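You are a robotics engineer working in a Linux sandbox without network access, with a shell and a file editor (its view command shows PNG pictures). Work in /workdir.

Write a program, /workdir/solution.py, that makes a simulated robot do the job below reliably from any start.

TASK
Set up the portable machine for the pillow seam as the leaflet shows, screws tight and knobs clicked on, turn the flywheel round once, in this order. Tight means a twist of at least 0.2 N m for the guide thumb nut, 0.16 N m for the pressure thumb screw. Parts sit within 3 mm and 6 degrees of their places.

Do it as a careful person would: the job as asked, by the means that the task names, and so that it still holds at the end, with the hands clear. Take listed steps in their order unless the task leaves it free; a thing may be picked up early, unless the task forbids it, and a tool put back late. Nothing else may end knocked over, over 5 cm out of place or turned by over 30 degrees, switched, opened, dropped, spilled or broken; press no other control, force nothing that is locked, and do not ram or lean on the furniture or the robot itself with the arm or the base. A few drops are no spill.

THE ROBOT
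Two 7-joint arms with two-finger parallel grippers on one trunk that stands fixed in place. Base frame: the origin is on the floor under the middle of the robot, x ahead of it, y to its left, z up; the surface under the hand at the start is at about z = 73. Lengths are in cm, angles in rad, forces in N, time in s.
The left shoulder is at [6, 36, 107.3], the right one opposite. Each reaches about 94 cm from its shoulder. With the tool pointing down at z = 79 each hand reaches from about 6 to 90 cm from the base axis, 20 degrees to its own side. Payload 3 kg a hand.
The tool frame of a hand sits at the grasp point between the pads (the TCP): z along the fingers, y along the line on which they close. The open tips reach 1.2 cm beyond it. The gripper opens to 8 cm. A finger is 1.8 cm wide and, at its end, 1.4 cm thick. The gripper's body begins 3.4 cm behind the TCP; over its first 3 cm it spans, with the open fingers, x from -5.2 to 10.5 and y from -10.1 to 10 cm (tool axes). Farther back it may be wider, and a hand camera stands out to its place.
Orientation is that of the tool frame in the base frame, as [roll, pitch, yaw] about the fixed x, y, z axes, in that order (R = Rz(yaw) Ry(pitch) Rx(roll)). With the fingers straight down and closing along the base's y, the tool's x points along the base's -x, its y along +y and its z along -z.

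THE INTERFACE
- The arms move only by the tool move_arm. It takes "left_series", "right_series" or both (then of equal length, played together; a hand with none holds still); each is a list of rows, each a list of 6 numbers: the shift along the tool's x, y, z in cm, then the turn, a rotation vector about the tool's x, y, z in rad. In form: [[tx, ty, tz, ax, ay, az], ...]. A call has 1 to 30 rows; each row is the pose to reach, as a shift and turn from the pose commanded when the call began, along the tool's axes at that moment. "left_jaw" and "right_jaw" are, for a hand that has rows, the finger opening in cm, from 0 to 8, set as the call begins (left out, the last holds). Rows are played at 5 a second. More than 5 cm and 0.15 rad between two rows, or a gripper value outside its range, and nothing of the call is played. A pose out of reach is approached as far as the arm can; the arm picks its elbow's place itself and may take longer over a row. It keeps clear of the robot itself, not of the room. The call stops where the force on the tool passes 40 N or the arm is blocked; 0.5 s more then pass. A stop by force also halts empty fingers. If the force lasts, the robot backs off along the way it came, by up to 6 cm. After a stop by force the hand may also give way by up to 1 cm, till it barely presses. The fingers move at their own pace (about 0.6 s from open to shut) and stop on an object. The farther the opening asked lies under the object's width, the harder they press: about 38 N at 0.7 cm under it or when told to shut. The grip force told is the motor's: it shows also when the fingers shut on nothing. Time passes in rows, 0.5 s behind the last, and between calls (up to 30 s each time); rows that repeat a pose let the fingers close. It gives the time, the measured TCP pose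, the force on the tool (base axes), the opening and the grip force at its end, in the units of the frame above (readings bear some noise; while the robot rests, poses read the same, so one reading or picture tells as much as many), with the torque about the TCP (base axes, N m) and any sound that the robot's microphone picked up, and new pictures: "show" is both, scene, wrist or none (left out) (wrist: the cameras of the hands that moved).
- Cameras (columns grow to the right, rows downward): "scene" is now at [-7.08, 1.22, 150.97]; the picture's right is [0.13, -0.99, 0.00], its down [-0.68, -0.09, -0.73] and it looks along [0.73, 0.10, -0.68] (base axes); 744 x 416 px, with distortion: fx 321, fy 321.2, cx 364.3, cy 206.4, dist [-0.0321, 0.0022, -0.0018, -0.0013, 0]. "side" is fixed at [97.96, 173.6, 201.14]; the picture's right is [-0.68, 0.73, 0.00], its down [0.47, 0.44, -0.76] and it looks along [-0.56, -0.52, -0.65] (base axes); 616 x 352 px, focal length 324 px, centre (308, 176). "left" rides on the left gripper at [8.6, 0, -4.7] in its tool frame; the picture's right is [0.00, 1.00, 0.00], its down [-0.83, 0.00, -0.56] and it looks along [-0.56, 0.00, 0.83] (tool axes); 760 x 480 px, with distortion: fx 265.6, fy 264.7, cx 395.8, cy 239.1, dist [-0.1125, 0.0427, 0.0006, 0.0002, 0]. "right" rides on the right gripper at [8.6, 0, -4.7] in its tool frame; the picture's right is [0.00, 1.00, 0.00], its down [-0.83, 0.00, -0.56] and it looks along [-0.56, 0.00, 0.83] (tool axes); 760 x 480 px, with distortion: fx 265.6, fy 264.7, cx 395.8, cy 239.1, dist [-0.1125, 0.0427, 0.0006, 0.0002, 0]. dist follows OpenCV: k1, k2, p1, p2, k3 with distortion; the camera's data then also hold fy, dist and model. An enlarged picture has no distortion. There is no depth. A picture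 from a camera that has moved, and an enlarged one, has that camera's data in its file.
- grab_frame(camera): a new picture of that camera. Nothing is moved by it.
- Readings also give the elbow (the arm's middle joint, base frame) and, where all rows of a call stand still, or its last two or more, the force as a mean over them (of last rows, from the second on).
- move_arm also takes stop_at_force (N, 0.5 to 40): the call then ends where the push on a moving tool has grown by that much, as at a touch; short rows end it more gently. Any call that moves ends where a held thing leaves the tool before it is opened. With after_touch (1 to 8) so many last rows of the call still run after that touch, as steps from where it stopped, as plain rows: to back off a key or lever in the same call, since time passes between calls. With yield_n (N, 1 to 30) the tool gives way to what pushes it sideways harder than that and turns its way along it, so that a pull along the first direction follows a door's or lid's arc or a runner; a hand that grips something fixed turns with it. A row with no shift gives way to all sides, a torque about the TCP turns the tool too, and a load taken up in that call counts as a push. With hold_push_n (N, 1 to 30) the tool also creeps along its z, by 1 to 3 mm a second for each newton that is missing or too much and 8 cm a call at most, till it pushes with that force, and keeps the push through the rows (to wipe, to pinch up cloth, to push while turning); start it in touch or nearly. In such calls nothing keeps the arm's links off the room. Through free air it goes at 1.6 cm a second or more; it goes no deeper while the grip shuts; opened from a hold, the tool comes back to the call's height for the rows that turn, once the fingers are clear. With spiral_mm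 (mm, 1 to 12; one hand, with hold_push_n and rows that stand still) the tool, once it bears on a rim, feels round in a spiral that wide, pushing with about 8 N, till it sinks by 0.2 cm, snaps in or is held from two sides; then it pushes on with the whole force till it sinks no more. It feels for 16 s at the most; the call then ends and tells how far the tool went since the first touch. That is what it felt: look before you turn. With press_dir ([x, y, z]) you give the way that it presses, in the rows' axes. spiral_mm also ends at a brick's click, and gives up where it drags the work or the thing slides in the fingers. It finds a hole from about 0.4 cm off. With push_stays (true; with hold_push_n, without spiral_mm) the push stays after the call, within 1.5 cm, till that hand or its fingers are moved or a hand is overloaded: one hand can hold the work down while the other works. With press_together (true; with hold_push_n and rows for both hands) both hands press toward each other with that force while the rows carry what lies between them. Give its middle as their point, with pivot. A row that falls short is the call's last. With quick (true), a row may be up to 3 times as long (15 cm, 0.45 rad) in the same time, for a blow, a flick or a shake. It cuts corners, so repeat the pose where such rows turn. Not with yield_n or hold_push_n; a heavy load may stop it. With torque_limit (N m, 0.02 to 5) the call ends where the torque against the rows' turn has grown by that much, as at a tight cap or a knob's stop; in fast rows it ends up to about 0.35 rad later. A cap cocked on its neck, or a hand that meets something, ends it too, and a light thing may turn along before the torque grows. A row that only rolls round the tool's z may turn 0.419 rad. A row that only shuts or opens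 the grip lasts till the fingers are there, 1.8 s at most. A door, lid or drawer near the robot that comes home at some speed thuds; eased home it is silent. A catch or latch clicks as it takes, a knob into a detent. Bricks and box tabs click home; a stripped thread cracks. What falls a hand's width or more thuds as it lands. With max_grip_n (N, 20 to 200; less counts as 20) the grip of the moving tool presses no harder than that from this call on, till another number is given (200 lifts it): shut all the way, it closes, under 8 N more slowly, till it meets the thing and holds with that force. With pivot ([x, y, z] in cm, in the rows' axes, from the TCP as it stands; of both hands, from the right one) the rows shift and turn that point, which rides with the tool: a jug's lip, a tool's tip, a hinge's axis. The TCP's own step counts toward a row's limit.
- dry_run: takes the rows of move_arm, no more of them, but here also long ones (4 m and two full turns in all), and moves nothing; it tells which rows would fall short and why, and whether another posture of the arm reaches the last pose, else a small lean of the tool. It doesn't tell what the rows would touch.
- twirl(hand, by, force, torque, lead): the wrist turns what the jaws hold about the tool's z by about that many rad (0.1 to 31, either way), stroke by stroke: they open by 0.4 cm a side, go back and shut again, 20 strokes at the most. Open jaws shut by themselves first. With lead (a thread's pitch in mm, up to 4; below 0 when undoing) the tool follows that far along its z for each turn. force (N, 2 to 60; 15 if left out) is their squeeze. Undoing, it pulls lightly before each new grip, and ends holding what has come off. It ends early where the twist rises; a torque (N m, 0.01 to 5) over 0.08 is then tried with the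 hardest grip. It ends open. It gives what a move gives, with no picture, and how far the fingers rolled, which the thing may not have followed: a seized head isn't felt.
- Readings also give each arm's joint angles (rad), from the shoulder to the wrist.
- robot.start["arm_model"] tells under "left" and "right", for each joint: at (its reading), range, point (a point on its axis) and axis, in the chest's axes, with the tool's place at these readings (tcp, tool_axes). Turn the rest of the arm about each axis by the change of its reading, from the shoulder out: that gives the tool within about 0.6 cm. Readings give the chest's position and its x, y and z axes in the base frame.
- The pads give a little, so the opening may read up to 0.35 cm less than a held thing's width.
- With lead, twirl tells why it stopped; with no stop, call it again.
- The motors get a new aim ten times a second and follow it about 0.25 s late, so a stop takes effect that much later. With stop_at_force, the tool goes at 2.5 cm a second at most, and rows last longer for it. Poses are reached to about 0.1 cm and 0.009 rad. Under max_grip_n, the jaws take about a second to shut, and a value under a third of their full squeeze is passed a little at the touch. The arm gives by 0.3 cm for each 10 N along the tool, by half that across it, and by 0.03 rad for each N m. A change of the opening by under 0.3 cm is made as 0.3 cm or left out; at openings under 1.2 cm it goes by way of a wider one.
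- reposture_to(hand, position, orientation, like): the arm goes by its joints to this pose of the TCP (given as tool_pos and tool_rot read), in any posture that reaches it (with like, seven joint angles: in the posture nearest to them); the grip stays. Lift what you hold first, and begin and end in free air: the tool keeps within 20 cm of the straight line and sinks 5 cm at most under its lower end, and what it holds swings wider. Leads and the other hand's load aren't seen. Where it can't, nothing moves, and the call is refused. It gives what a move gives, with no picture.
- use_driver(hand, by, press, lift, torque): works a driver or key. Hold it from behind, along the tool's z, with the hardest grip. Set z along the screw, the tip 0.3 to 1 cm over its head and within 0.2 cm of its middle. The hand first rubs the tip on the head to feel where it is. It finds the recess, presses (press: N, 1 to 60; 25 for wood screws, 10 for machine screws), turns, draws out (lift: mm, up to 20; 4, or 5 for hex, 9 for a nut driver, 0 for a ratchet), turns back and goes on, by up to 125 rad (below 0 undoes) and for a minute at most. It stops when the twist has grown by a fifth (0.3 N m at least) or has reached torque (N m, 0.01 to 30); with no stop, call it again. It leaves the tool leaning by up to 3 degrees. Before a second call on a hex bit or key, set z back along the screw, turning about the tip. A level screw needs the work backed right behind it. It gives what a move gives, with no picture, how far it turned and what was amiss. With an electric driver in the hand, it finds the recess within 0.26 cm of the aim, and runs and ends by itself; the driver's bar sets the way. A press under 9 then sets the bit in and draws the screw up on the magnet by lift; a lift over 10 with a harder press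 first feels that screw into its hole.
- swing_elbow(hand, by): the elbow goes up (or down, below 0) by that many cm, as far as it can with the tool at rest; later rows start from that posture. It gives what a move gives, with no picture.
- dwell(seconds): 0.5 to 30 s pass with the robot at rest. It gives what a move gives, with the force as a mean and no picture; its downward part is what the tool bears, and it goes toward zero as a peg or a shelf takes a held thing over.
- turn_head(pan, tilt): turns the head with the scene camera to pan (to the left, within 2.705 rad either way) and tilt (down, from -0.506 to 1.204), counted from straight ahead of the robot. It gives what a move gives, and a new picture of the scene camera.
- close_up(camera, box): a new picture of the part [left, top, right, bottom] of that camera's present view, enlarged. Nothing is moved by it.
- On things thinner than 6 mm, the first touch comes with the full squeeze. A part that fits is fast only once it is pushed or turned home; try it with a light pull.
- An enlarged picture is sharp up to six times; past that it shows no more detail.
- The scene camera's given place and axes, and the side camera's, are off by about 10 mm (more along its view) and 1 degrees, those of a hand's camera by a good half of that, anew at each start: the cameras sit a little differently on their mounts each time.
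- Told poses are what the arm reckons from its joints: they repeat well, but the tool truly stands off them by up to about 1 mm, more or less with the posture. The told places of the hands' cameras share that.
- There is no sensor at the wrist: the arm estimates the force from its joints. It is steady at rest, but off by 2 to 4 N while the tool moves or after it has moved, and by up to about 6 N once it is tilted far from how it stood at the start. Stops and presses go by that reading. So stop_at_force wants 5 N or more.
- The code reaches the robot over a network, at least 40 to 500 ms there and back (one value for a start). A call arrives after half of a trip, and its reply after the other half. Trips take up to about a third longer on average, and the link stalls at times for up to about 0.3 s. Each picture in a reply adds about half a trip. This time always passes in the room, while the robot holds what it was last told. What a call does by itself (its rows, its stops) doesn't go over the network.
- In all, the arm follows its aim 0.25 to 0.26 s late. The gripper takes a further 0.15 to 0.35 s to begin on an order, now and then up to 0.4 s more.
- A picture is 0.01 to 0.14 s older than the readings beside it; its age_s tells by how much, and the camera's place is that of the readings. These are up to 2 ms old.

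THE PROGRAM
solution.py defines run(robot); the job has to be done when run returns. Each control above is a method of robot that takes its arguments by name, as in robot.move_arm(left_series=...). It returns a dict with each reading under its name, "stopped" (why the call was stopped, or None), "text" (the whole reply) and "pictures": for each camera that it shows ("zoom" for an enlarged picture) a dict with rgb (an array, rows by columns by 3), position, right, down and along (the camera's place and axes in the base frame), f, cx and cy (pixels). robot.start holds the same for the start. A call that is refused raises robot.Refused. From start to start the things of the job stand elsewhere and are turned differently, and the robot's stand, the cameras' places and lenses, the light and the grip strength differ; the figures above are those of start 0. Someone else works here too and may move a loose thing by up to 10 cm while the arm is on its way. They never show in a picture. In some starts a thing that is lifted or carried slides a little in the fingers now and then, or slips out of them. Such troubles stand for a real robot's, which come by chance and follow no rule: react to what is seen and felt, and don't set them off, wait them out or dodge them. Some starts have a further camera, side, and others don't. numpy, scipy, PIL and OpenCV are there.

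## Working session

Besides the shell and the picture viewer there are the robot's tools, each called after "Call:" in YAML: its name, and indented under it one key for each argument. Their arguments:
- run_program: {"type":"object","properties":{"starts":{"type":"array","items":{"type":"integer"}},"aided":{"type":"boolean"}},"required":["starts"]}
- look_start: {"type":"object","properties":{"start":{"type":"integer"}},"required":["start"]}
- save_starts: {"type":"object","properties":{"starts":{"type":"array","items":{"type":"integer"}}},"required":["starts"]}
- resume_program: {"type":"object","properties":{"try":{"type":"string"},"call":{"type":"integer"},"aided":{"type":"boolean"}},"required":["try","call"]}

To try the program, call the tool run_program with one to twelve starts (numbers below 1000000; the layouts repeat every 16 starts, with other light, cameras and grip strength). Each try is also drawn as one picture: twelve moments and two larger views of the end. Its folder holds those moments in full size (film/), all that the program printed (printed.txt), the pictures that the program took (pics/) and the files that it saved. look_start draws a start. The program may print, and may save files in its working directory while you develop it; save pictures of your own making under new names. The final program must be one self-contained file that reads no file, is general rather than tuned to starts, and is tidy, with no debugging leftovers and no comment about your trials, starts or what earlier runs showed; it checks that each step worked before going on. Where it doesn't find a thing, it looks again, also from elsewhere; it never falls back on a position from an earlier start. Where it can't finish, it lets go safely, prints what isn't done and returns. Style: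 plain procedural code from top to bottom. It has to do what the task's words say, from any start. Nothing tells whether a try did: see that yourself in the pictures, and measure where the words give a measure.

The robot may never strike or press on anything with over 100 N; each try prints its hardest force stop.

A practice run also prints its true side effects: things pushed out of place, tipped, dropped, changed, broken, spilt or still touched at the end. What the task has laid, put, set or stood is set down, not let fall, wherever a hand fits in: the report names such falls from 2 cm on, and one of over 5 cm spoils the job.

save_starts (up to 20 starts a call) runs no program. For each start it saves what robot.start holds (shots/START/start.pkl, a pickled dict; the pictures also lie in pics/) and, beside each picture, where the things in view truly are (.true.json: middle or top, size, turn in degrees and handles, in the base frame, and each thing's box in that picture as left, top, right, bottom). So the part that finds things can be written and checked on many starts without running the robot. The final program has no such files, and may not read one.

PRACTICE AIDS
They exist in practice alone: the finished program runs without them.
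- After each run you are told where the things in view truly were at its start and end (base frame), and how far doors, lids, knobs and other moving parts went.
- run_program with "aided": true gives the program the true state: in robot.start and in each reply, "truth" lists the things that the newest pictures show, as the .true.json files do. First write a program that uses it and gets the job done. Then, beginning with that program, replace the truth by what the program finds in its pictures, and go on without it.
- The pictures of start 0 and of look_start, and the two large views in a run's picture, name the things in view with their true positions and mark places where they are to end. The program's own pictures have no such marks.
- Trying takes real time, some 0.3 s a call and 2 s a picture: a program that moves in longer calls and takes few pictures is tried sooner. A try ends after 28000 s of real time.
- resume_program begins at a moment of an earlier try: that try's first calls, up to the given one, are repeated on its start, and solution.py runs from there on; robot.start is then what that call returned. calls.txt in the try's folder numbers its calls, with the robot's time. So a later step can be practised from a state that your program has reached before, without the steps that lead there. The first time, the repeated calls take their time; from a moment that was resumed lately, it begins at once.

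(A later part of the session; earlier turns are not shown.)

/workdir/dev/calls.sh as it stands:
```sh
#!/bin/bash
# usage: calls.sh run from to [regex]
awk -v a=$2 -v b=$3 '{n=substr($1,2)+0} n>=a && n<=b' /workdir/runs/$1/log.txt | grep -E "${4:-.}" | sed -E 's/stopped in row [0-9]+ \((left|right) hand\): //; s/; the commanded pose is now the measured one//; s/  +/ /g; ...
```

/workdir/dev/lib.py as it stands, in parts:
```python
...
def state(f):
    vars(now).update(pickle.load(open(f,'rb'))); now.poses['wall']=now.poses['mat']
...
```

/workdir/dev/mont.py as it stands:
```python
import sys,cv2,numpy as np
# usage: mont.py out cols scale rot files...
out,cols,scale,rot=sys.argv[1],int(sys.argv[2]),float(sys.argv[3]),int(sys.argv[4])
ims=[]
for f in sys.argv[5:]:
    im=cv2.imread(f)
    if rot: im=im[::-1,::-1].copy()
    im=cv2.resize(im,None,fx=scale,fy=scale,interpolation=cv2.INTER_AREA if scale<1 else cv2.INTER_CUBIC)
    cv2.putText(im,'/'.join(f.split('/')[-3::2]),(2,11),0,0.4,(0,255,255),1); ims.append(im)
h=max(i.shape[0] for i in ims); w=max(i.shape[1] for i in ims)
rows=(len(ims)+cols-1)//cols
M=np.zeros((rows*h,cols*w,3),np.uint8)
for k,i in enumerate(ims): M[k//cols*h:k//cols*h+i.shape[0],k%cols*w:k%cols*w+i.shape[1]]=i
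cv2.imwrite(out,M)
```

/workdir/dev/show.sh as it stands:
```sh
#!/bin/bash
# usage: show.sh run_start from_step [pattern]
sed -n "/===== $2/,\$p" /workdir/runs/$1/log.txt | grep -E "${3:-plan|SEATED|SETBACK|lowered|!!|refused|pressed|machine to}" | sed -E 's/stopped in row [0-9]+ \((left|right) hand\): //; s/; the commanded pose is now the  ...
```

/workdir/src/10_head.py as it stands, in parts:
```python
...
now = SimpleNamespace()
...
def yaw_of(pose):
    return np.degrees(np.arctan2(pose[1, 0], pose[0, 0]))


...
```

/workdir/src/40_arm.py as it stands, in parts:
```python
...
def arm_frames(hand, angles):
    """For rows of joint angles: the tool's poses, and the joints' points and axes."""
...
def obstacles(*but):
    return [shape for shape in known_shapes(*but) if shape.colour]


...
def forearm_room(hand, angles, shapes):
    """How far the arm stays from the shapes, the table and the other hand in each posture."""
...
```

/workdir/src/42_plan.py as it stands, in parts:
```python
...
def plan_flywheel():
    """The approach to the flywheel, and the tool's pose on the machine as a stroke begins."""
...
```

```bash
cd /workdir; W=150 dev/show.sh 032_start115 case "plan|SEATED|SETBACK|lowered|pressed|found|seen|machine 0|gripped" | head -22; echo; W=170 dev/show.sh 032_start126 flywheel "." | head -9; echo; W=160 dev/show.sh 032_start97 guide "plan|SEATED|SETBACK|stopped|=====" | head -12; echo;  W=160 dev/show.sh 032_start114 spare "plan|SEATED|SETBACK|stopped|=====|gripped|seen|found" | head -15
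```

```text
[93 147s] plan case r(46,41) y60 t34 m5.1 r(67,24) y0 t34 m3.1 True
[97 159s] seen 0.69 [-0.18 -0.18 0.04] ERR [-0.09 -0.09 -0.04] tilt 0/0
[99 163s] seen 0.74 [0.01 -0. -0.] ERR [-0.09 -0.09 -0.05] tilt 0/0
[101 167s] seen 0.98 [0. -0. -0.] ERR [-0.08 -0.09 -0.05] tilt 0/0
[106 177s] gripped 3.3 3.4
[112 185s] machine 0.80 [0.03 -0.24 -0.08 0.01 0.01 0.17] ERR [-0.15 -0.02 -0.13] yaw 0.2
[114 188s] machine 0.74 [0. 0.01 -0.02 0.02 0.01 -0.03] ERR [-0.14 -0.02 -0.14] yaw 0.2
[116 193s] machine 0.75 [-0. 0.01 -0.01 0.03 0.01 0.01] ERR [-0.13 -0.02 -0.15] yaw 0.2
[121 202s] lowered [0.03 0.09 0.25] [-2.1, 1.5, 0.4] ERR [0.02 -0.08 -0.02] tilt 2/0
[122 216s] pressed 8 [-0.35 0.53 0.72] [0.6, 2.8, 0.9] ): it sank and bears again [': [-0.39, 0.26, -0.08]']
[123 218s] lowered [-0.36 0.53 0.17] [0.1, 1.4, 1.5] ERR [-0.07 -0.07 -0.] tilt 3/2
[128 225s] machine 0.68 [0.18 -0.33 -0.01 0. 0. 0.76] ERR [-0.1 -0.04 -0.15] yaw -0.0
[128 225s] SEATED case 0.19 [-0.01 -0.05 -0.07 3.96 1.48 0.02] true [-0.41 -0.07 0.28] yaw 127 tilt 15
[128 225s] SETBACK the case does not sit in its place
[146 245s] found case 0.66 ERR [-0.33 1.24 1.72] tilt 74/15
[146 245s] plan up case l(66,27) y91 t-74 m4.2 l(55,12) y1 t0 m7.8
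[149 266s] seen 0.00 [0. 0. 0.] ERR [-0.33 1.24 1.72] tilt 74/15
[149 266s] SETBACK the case is not where it was
[166 282s] found case 0.66 ERR [-0.33 1.26 1.76] tilt 75/15
[166 282s] plan up case l(66,27) y93 t-75 m4.5 l(55,12) y1 t0 m7.8
[169 304s] seen 0.40 [-0.02 -0.09 0.] ERR [-0.4 1.17 1.77] tilt 75/15
[169 304s] SETBACK the case is not where it was

[995 1994s] ===== flywheel
[998 2004s] !! move_arm None ['the right forearm leant on something, up to 39 N']
[998 2004s] stopped row 2 (right hand): the arm was blocked (forearm [-1.3, 1.6, 1.2] short by [0.18 -0.37 -19.31]
[998 2004s] SETBACK the right hand met something on its way
[1002 2016s] !! move_arm None ['the right forearm leant on something, up to 46 N']
[1002 2016s] stopped row 2 (right hand): the arm was blocked; the comm [-3.6, -0.8, 0.1] short by [0.13 -0.27 -19.38]
[1002 2016s] SETBACK the right hand met something on its way
[1006 2028s] !! move_arm None ['the right forearm leant on something, up to 49 N']
[1006 2028s] stopped row 2 (right hand): the arm was blocked (forearm [-0.5, 1.1, 1.1] short by [0.21 -0.39 -18.97]

[242 459s] ===== guide
[243 464s] plan guide l(86,22) y17 t15 m5.2 l(62,53) y24 t15 m7.2 False
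[259 504s] stopped row 2 (left hand): the held thing left the tool; [-0.3, -2.4, 2.0] short by [-0.02 -0.04 -0.27]
[259 504s] SETBACK the left hand met something on its way
[277 524s] plan guide l(63,53) y-62 t22 m7.3 l(61,3) y-21 t22 m4.4 True
[290 565s] stopped row 5 (left hand): the held thing left the tool; [0.6, -0.6, 0.1] short by [-0.01 0.03 0.03]
[290 565s] SETBACK the left hand met something on its way
[308 585s] plan guide l(62,53) y-59 t22 m7.4 l(61,3) y-21 t22 m4.4 True
[340 663s] SEATED guide 0.83 [0.01 0.2 -0.11 0.15 0.07 -0.69] true [-0.03 0.02 -0.11] yaw -1 tilt 0
[340 663s] ===== nut
[341 667s] plan nut l(64,33) y30 t28 m6.0 l(61,3) y-21 t28 m7.0 True
[366 714s] stopped row 9 (left hand): the force on the tool changed [0.9, -1.4, 2.3] short by [0.02 0. -0.28]

[735 1573s] ===== spare bobbin
[736 1576s] plan spare bobbin r(46,-40) y-0 t0 m5.7 r(72,-10) y-45 t-0 m7.7 True
[740 1583s] seen 0.95 [-0.04 -0.03 -0.01] ERR [-0.06 -0.06 -0.02] tilt 0/0
[742 1587s] seen 0.86 [0.03 0. -0.07] ERR [-0.02 -0.06 -0.08] tilt 0/0
[744 1590s] seen 0.78 [0.02 0. -0.03] ERR [-0.01 -0.06 -0.11] tilt 0/0
[749 1602s] gripped 2.37 2.04
[750 1604s] SETBACK the fingers missed the spare bobbin
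[768 1620s] found spare bobbin 0.93 ERR [-0.01 -0.13 -0.07] tilt 0/0
[768 1620s] plan spare bobbin r(46,-39) y0 t0 m5.1 r(72,-10) y-45 t-0 m7.7 True
[771 1626s] seen 0.95 [-0.01 0. 0.04] ERR [-0.02 -0.12 -0.03] tilt 0/0
[773 1630s] seen 0.84 [0.03 0.01 -0.08] ERR [0.02 -0.12 -0.11] tilt 0/0
[775 1633s] seen 0.77 [-0.01 0. 0.01] ERR [0.01 -0.11 -0.1] tilt 0/0
[780 1645s] gripped 2.41 2.04
[781 1647s] SETBACK the fingers missed the spare bobbin
[799 1662s] found spare bobbin 0.91 ERR [-0. -0.13 -0.05] tilt 0/0
```

```bash
cd /workdir; W=160 dev/calls.sh 032_start97 252 259 "gripped|in hand|lowered|stopped"; W=160 dev/calls.sh 032_start97 284 290 "gripped|seen|stopped"; grep -h "gripped.* 2.04" runs/032_start*/log.txt | awk '{printf "%s ", $4}'; echo; grep -h "gripped.* 4.45" runs/032_start*/log.txt | awk '{printf "%s ", $4}'; echo; grep -h "gripped.* 3.18" runs/032_start*/log.txt | awk '{printf "%s ", $4}'; echo; for s in 97 100 105 109 114 117 118 122 123 124 126; do W=125 dev/show.sh 032_start$s case "lowered|pressed|SEATED case" | sed '/SEATED/q' | tail -3 | sed -E 's/^\[[0-9]+ [0-9]+s\] //; s/SEATED case ([0-9.]+).*true/S \1/; s/yaw -?[0-9]+//' | tr '\n' ' '; echo; done; grep -h "swing off\|refused" runs/032_start*/log.txt | wc -l; grep "forearm leant" runs/032_start*/log.txt | cut -c1-110 | awk -F/ '{print $2}' | uniq -c; sed -n '995,999p' runs/032_start126/calls.txt; ls runs/032_start126/film | tr '\n' ' '; ls runs/032_start126/*.png
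```

```text
[253 492s] gripped 2.77 2.72
[255 494s] in hand 0.88 0.92 [0.01 0. 0.29] ERR [0.03 0.07 0.] tilt 0/1
[258 501s] in hand 0.89 0.91 [0.01 0. -0.04] ERR [0.06 0.11 0.03] tilt 0/0
[259 504s] stopped row 2 (left hand): the held thing left the tool; [-0.3, -2.4, 2.0] short by [-0.02 -0.04 -0.27]
[284 553s] seen 0.67 [-0.04 0.05 0.05] ERR [-0.05 0.12 0.02] tilt 0/0
[289 564s] gripped 4.33 4.45
[290 565s] stopped row 5 (left hand): the held thing left the tool; [0.6, -0.6, 0.1] short by [-0.01 0.03 0.03]
1.89 1.89 1.87 1.96 1.92 1.98 1.92 2.37 2.41 1.96 1.92 1.89 1.9 1.93 1.91 1.91 1.94 1.88 1.93 1.95 1.89 1.96 
4.33 4.32 4.35 4.33 4.33 4.33 4.33 4.32 4.33 4.33 4.36 4.29 4.33 4.33 4.33 
3.01 3.07 3.11 3.07 3.14 3.1 3.01 3.11 3.03 
lowered [-0.04 0.04 -0.05] [-0.6, 1.5, 2.5] ERR [-0.06 -0.02 0.17] tilt 4/1 S 0.50 [-0.05 -0.16 -0.12]  tilt 0 
pressed 8 [0.32 0.41 0.74] [7.3, 5.9, 7.1] ['h: [0.21, 0.39, -0.03]'] lowered [0.31 0.41 0.19] [3.3, 5.0, 11.8] ERR [0. -0.1 0.03] tilt 2/1 S 0.22 [-0.46 -0.2 0.28]  tilt 15 
lowered [-0.11 -0.01 0.2] [0.3, -1.3, 0.4] ERR [-0.15 -0.08 -0.08] tilt 1/0 S 0.46 [-0.05 0.06 -0.12]  tilt 0 
lowered [0.02 0.01 -0.01] [0.5, -0.5, 2.0] ERR [-0.02 -0.02 0.01] tilt 1/0 S 0.45 [-0.05 0.04 -0.12]  tilt 0 
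pressed 8 [0.22 0.51 0.72] [0.1, -3.3, 5.6] ['h: [0.16, 0.44, -0.05]'] lowered [0.23 0.51 0.14] [-0.8, -5.0, 9.9] ERR [0.07 -0.17 -0.1] tilt 2/1 S 0.59 [-0.11 0.02 -0.12]  tilt 0 
lowered [0.01 -0.04 0.14] [-1.8, -0.9, 5.7] ERR [0.07 0.05 0.2] tilt 2/0 S 0.41 [-0.01 -0.12 -0.12]  tilt 0 
pressed 8 [-0.03 0.49 0.73] [1.5, 1.4, 8.8] [': [-0.02, 0.26, -0.05]', '4, the hardest at 40 N'] lowered [-0.03 0.45 0.17] [-0.8, 1.2, 10.5] ERR [0.08 0.01 0.06] tilt 1/1 S 0.55 [-0.05 -0.01 -0.12]  tilt 0 
lowered [0.03 0.05 0.11] [-0.4, -1.2, 4.5] ERR [0.09 0.06 0.02] tilt 0/0 S 0.46 [-0.01 -0.12 -0.12]  tilt 0 
lowered [-0. 0.03 0.03] [-0.4, 1.4, 4.3] ERR [-0.11 -0.03 -0.11] tilt 0/0 S 0.55 [-0.05 -0.04 -0.12]  tilt 0 
lowered [-0.02 0.03 0.15] [-3.8, -2.3, 3.2] ERR [0.06 0.09 0.12] tilt 2/0 S 0.42 [-0.08 -0.07 -0.12]  tilt 0 
lowered [-0.01 0.02 0.13] [-0.3, 0.6, 1.4] ERR [-0.1 0.06 -0.06] tilt 0/0 S 0.52 [-0.1 -0.13 -0.12]  tilt 0 
36
     11 032_start126
995 1994.2 s close_up
996 1997.7 s reposture_to
997 2000.6 s reposture_to
998 2004.3 s move_arm
999 2006.7 s move_arm
00_0s.png 01_49s.png 02_127s.png 03_201s.png 04_316s.png 05_492s.png 06_792s.png 07_976s.png 08_1205s.png 09_1554s.png 10_1912s.png 11_2122s.png runs/032_start126/film.png
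```

```bash
cd /workdir; cat > /tmp/t.py <<'EOF'
exec(open('dev/lib.py').read())
state('runs/032_start126/state_flywheel.pkl')
for n in('machine','mat','leaflet'): print(n,now.poses[n][:3,3],yaw_of(now.poses[n]))
a,f=plan_flywheel(); print(a.hand,a.tool,a.top[:3,3],a.posture,a.merit)
t,p,ax=arm_frames(a.hand,a.posture[None]); print(p[0]); print(forearm_room(a.hand,a.posture[None],obstacles()))
EOF
python3 /tmp/t.py; sed -n 1,60p src/40_arm.py
```

```text
machine [67.961 17.321 72.871] -98.61621632163731
mat [62.429 27.537 72.97 ] 0.09241701930799043
leaflet [ 79.781 -18.477  73.036] 3.0000000000000004
right [[-0.7   -0.698  0.15  66.981]
 [ 0.107  0.105  0.989 -2.02 ]
 [-0.706  0.708  0.001 89.644]
 [ 0.     0.     0.     1.   ]] [ 65.783  -9.93  113.711] [-0.815  0.413  1.074  2.007  1.52   1.062  0.177] 5.072213771522587
[[  6.004 -35.998 107.28 ]
 [  6.004 -35.998 107.28 ]
 [ 14.703 -45.209 136.227]
 [ 22.452 -42.854 134.655]
 [ 56.009 -29.372 119.325]
 [ 56.009 -29.372 119.325]
 [ 64.282 -19.796 113.688]]
[4.5]
# ---------------------------------------------------------------- what the arms can reach

def read_arm(start, hand):
    model, chest = start["arm_model"][hand], frame(start["chest position"])
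    chest[:3, :3] = np.transpose(start["chest axes"])
    low, high = np.transpose(model["range"])
    low[3] = 0.5    # the elbow is straight there
    return SimpleNamespace(at=np.array(model["at"]), low=low, high=high, tool=tool(hand),
                           points=carry(chest, model["point"]), axes=unit(model["axis"] @ chest[:3, :3].T))


def arm_frames(hand, angles):
    """For rows of joint angles: the tool's poses, and the joints' points and axes."""
    arm, chain, points, axes = now.arms[hand], np.tile(np.eye(4), (len(angles), 1, 1)), [], []
    for point, axis, angle in zip(arm.points, arm.axes, (angles - arm.at).T):
        points.append(chain[:, :3, :3] @ point + chain[:, :3, 3])
        axes.append(chain[:, :3, :3] @ axis)
        chain[:, :3, :3] = chain[:, :3, :3] @ Rotation.from_rotvec(angle[:, None] * axis).as_matrix()
        chain[:, :3, 3] = points[-1] - chain[:, :3, :3] @ point
    return chain @ arm.tool, np.stack(points, 1), np.stack(axes, 1)


def solve_arm(hand, goals, angles, rounds, ease=0.0):
    """Joint angles for the goals, and how far they stay from the limits (below zero if a goal is missed).

    With ease, the elbow also moves up and away from the limits.
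    """
    arm = now.arms[hand]
    for count in range(rounds):
        tools, points, axes = arm_frames(hand, angles)
        miss = np.c_[(goals[:, :3, 3] - tools[:, :3, 3]) / 50,
                     Rotation.from_matrix(goals[:, :3, :3] @ tools[:, :3, :3].swapaxes(1, 2)).as_rotvec()]
        effect = np.concatenate([np.cross(axes, tools[:, None, :3, 3] - points) / 50, axes], 2).swapaxes(1, 2)
        wish = np.clip(angles, arm.low + 0.4, arm.high - 0.4) - angles - angles * (0, 0, 0.15, 0, 0.15, 0, 0)
        wish = wish[..., None] * ease * (count < rounds - 4)
        change = wish + effect.swapaxes(1, 2) @ np.linalg.solve(effect @ effect.swapaxes(1, 2) + 1e-4 * np.eye(6),
                                                                miss[..., None] - effect @ wish)
        change = change[..., 0] / np.maximum(1, abs(change).max(1) / 0.4)
        angles = np.clip(angles + change, arm.low, arm.high)
    return angles, np.where(length(miss) < 0.005, np.minimum(angles - arm.low, arm.high - angles).min(1), -1)


def postures_for(hand, goals):
    """The easiest posture for each goal."""
    arm, found = now.arms[hand], []
    for wrist in np.linspace(arm.low[6], arm.high[6], 7)[1::2]:
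        found.append(solve_arm(hand, goals, np.tile([0.3, 0.4, 0, 1.8, 0, 1.0, wrist], (len(goals), 1)), 30, 0.8))
    angles, margins = map(np.array, zip(*found))
    best = np.argmax(np.minimum(margins, 0.3) - 0.1 * abs(angles[..., 4]), 0)
    return angles[best, np.arange(len(goals))]


def follow(hand, path, posture):
    """The postures along a path, and how far they stay from the limits."""
    postures, margin = [posture], 1.0
    for pose in path:
        angles, margins = solve_arm(hand, pose[None], postures[-1][None], 5)
        postures.append(angles[0])
        margin = min(margin, margins[0])
    return np.array(postures[1:]), margin
```

```bash
cd /workdir; grep -E "forearm|short by" runs/032_start126/log.txt | tail -8 | cut -c1-160; f=$(ls runs/032_start126/pics/*_scene.png | sort -t/ -k4 -n | tail -1); python3 dev/mont.py /tmp/m.png 2 1 0 runs/032_start126/film/11_2122s.png $f; grep -h "swing off\|refused" runs/032_start*/log.txt | awk '{print $3,$4}' | sort | uniq -c
```

```text
[1022 2079s] !! move_arm None ['the right forearm leant on something, up to 47 N']
[1022 2079s] stopped row 2 (right hand): the arm was blocked (forearm  [-1.7, 0.1, -0.8] short by [  0.09  -0.24 -18.96]
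[1026 2091s] !! move_arm None ['the right forearm leant on something, up to 48 N']
[1026 2091s] stopped row 2 (right hand): the arm was blocked; the comm [-2.6, 0.0, -0.6] short by [  0.15  -0.23 -18.69]
[1030 2103s] !! move_arm None ['the right forearm leant on something, up to 47 N']
[1030 2103s] stopped row 2 (right hand): the arm was blocked (forearm  [-2.7, -0.6, 1.5] short by [  0.19  -0.35 -19.37]
[1034 2116s] !! move_arm None ['the right forearm leant on something, up to 44 N']
[1034 2116s] stopped row 2 (right hand): the arm was blocked; the comm [-2.0, -0.2, 0.4] short by [  0.2   -0.28 -19.55]
     17 reposture refused
     19 swing off
```

View /tmp/m.png

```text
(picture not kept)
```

```bash
cd /workdir; for s in 97 105 109 114 117 123 124 126; do echo -n "$s "; W=75 dev/show.sh 032_start$s felt "plan felt.*True|lowered" | sed -n '/plan/,$p' | head -2 | sed -E 's/^\[[0-9]+ [0-9]+s\] //; s/\] \[.*/]/' | tr '\n' ' '; grep -E "SEATED (felt|spool|cap)" runs/032_start$s/log.txt | sed -E 's/.*SEATED ([a-z]+).*true/\1/; s/  +/ /g; s/yaw -?[0-9]+ tilt//' | tail -3 | tr '\n' ';'; echo; done; for s in 105 117 126; do W=100 dev/show.sh 032_start$s cap "lowered|pressed|snap" | head -5; done; cat dev/t_plan.py
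```

```text
97 plan felt r(72,-34) y30 t30 m6.2 r(64,-11) y23 t30 m5.7 True lowered [0.03 0.04 2.12] felt [0.16 0.06 0.01]  178;spool [0.16 0.06 0.03]  2;cap [0.03 0.12 0.19]  1;
105 plan felt r(77,-24) y15 t30 m6.7 r(78,1) y30 t30 m5.7 True lowered [-0.01 0.09 0.07] felt [ 0.1 0.1 -0.09]  1;spool [ 0.2 -0. -0.07]  3;cap [0. 0.2 0.19]  1;
109 plan felt r(57,-33) y30 t-35 m7.2 r(70,-9) y86 t-35 m5.1 True lowered [0.1 0.13 5.72] 
114 plan felt r(62,-29) y-30 t-35 m7.5 r(73,-4) y-62 t-35 m5.0 True lowered [0.03 0.05 5.75] 
117 plan felt r(72,-24) y-45 t-35 m7.4 r(73,-0) y125 t-35 m5.0 True lowered [0.04 0.01 5.55] felt [ 0.02 -0.08 -0.09]  1;spool [ 0.21 -0.05 -0.07]  1;cap [-0.1 0.01 0.09]  1;
123 plan felt r(67,-23) y-30 t-35 m7.4 r(73,1) y133 t-35 m4.9 True lowered [-0.03 0.02 -0.14] felt [ 0.07 -0.05 -0.09]  0;spool [ 0.17 -0.05 -0.07]  1;
124 plan felt r(67,-14) y-30 t-35 m7.5 r(66,10) y130 t-35 m5.0 True lowered [-0.05 0.03 5.72] 
126 plan felt r(62,-13) y-45 t-35 m7.4 r(69,9) y-69 t-35 m5.0 True plan felt r(62,-20) y-91 t5 m5.6 r(69,9) y36 t30 m5.1 True felt [-0.01 0.12 -0.09]  2;spool [ 0.3 0.07 -0.07]  3;cap [0.17 0.25 0.09]  2;
[939 2023s] lowered [-0. 0.06 0.41] [-1.1, 1.2, 1.4] ERR [0.08 0.12 0.13] tilt 0/0
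[940 2041s] pressed 8 [-0.05 0.18 0.33] [-1.6, -0.9, 8.9] ['h: [-0.06, 0.1, -0.04]']
[942 2044s] lowered [-0.07 0.26 0.3] [0.0, 0.6, 10.7] ERR [0.1 0.12 0.12] tilt 1/1
[949 2055s] lowered [0.11 0.01 0.4] [-1.9, 0.7, 1.2] ERR [0.11 0.16 0.1] tilt 1/1
[950 2073s] pressed 8 [-0.02 -0.18 0.37] [-0.1, 2.0, 9.1] [' [-0.12, -0.18, -0.02]']
[920 1900s] lowered [-0. 0.03 0.32] [1.6, 0.8, 0.9] ERR [-0.07 -0.15 -0.05] tilt 1/0
[921 1917s] pressed 8 [-0.05 0.12 0.27] [0.4, 0.0, 9.8] [': [-0.05, 0.13, -0.04]']
[923 1920s] lowered [-0.02 0.12 0.27] [0.0, -1.0, 8.8] ERR [-0.09 -0.16 -0.] tilt 0/2
[930 1929s] lowered [0.04 0.08 0.34] [-1.0, -0.2, 1.1] ERR [-0.04 -0.12 -0.04] tilt 2/2
[931 1946s] pressed 8 [0.19 0.14 0.31] [-2.3, -0.2, 7.8] ['h: [0.13, 0.07, -0.01]']
[988 1970s] lowered [0.07 -0.02 0.35] [0.3, -0.8, 0.9] ERR [-0. 0.09 0.03] tilt 0/0
[989 1987s] pressed 8 [0.11 -0.12 0.29] [1.0, 2.7, 5.2] [': [0.01, -0.11, -0.05]']
[990 1988s] !! move_arm snap []
[990 1988s] lowered [0.14 -0.04 0.2] [1.3, 1.5, -1.8] ERR [-0.03 0.07 -0.02] tilt 1/3
exec(open('dev/lib.py').read())
L=[]; log=lambda *a: L.append(a[2].split()[1])
for s in map(int,sys.argv[1:]):
    world(s); t=time.time(); L.clear()
    try: last,first=choose_machine_place()
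    except Setback: print('start',s,'NO PLACE'); continue
    print('start',s,'mat',now.poses['mat'][:2,3],last[:2,3],'%.0f'%yaw_of(last),'%.0fs'%(time.time()-t),' '.join(L),end=' ')
    for n in first:
        try: a,b=plan_fetch(n,last); now.poses[n]=b.part; print('| fetch',n,descr(a),descr(b),end=' ')
        except Setback: print('| FETCH FAIL',n,now.poses[n][:2,3],end=' ')
    if not np.allclose(last,now.poses['machine']):
        r=plan_machine_move(last,40); print('lift %.0f'%(r[1][0,2,3]-73) if r else 'MOVE FAIL',end=' ')
    now.poses['machine']=last
    for n in STEPS:
        try:
            for k in range(3):
                a,b,seated=plan_transfer(n)
                if min(a.merit,b.merit)<1.5: print('|',n,descr(a),descr(b),end=' ')
                if seated: break
                now.poses[n]=b.part; print('+',end='')
        except Setback as e: print('| FAIL',n,now.poses[n][:2,3],len(seat_approaches(n,seating_grips(n))),len(approaches(n,now.poses[n],carrying_grips(n))),end=' ')
        now.poses[n]=seat_of(n)
    print(flush=True)
```

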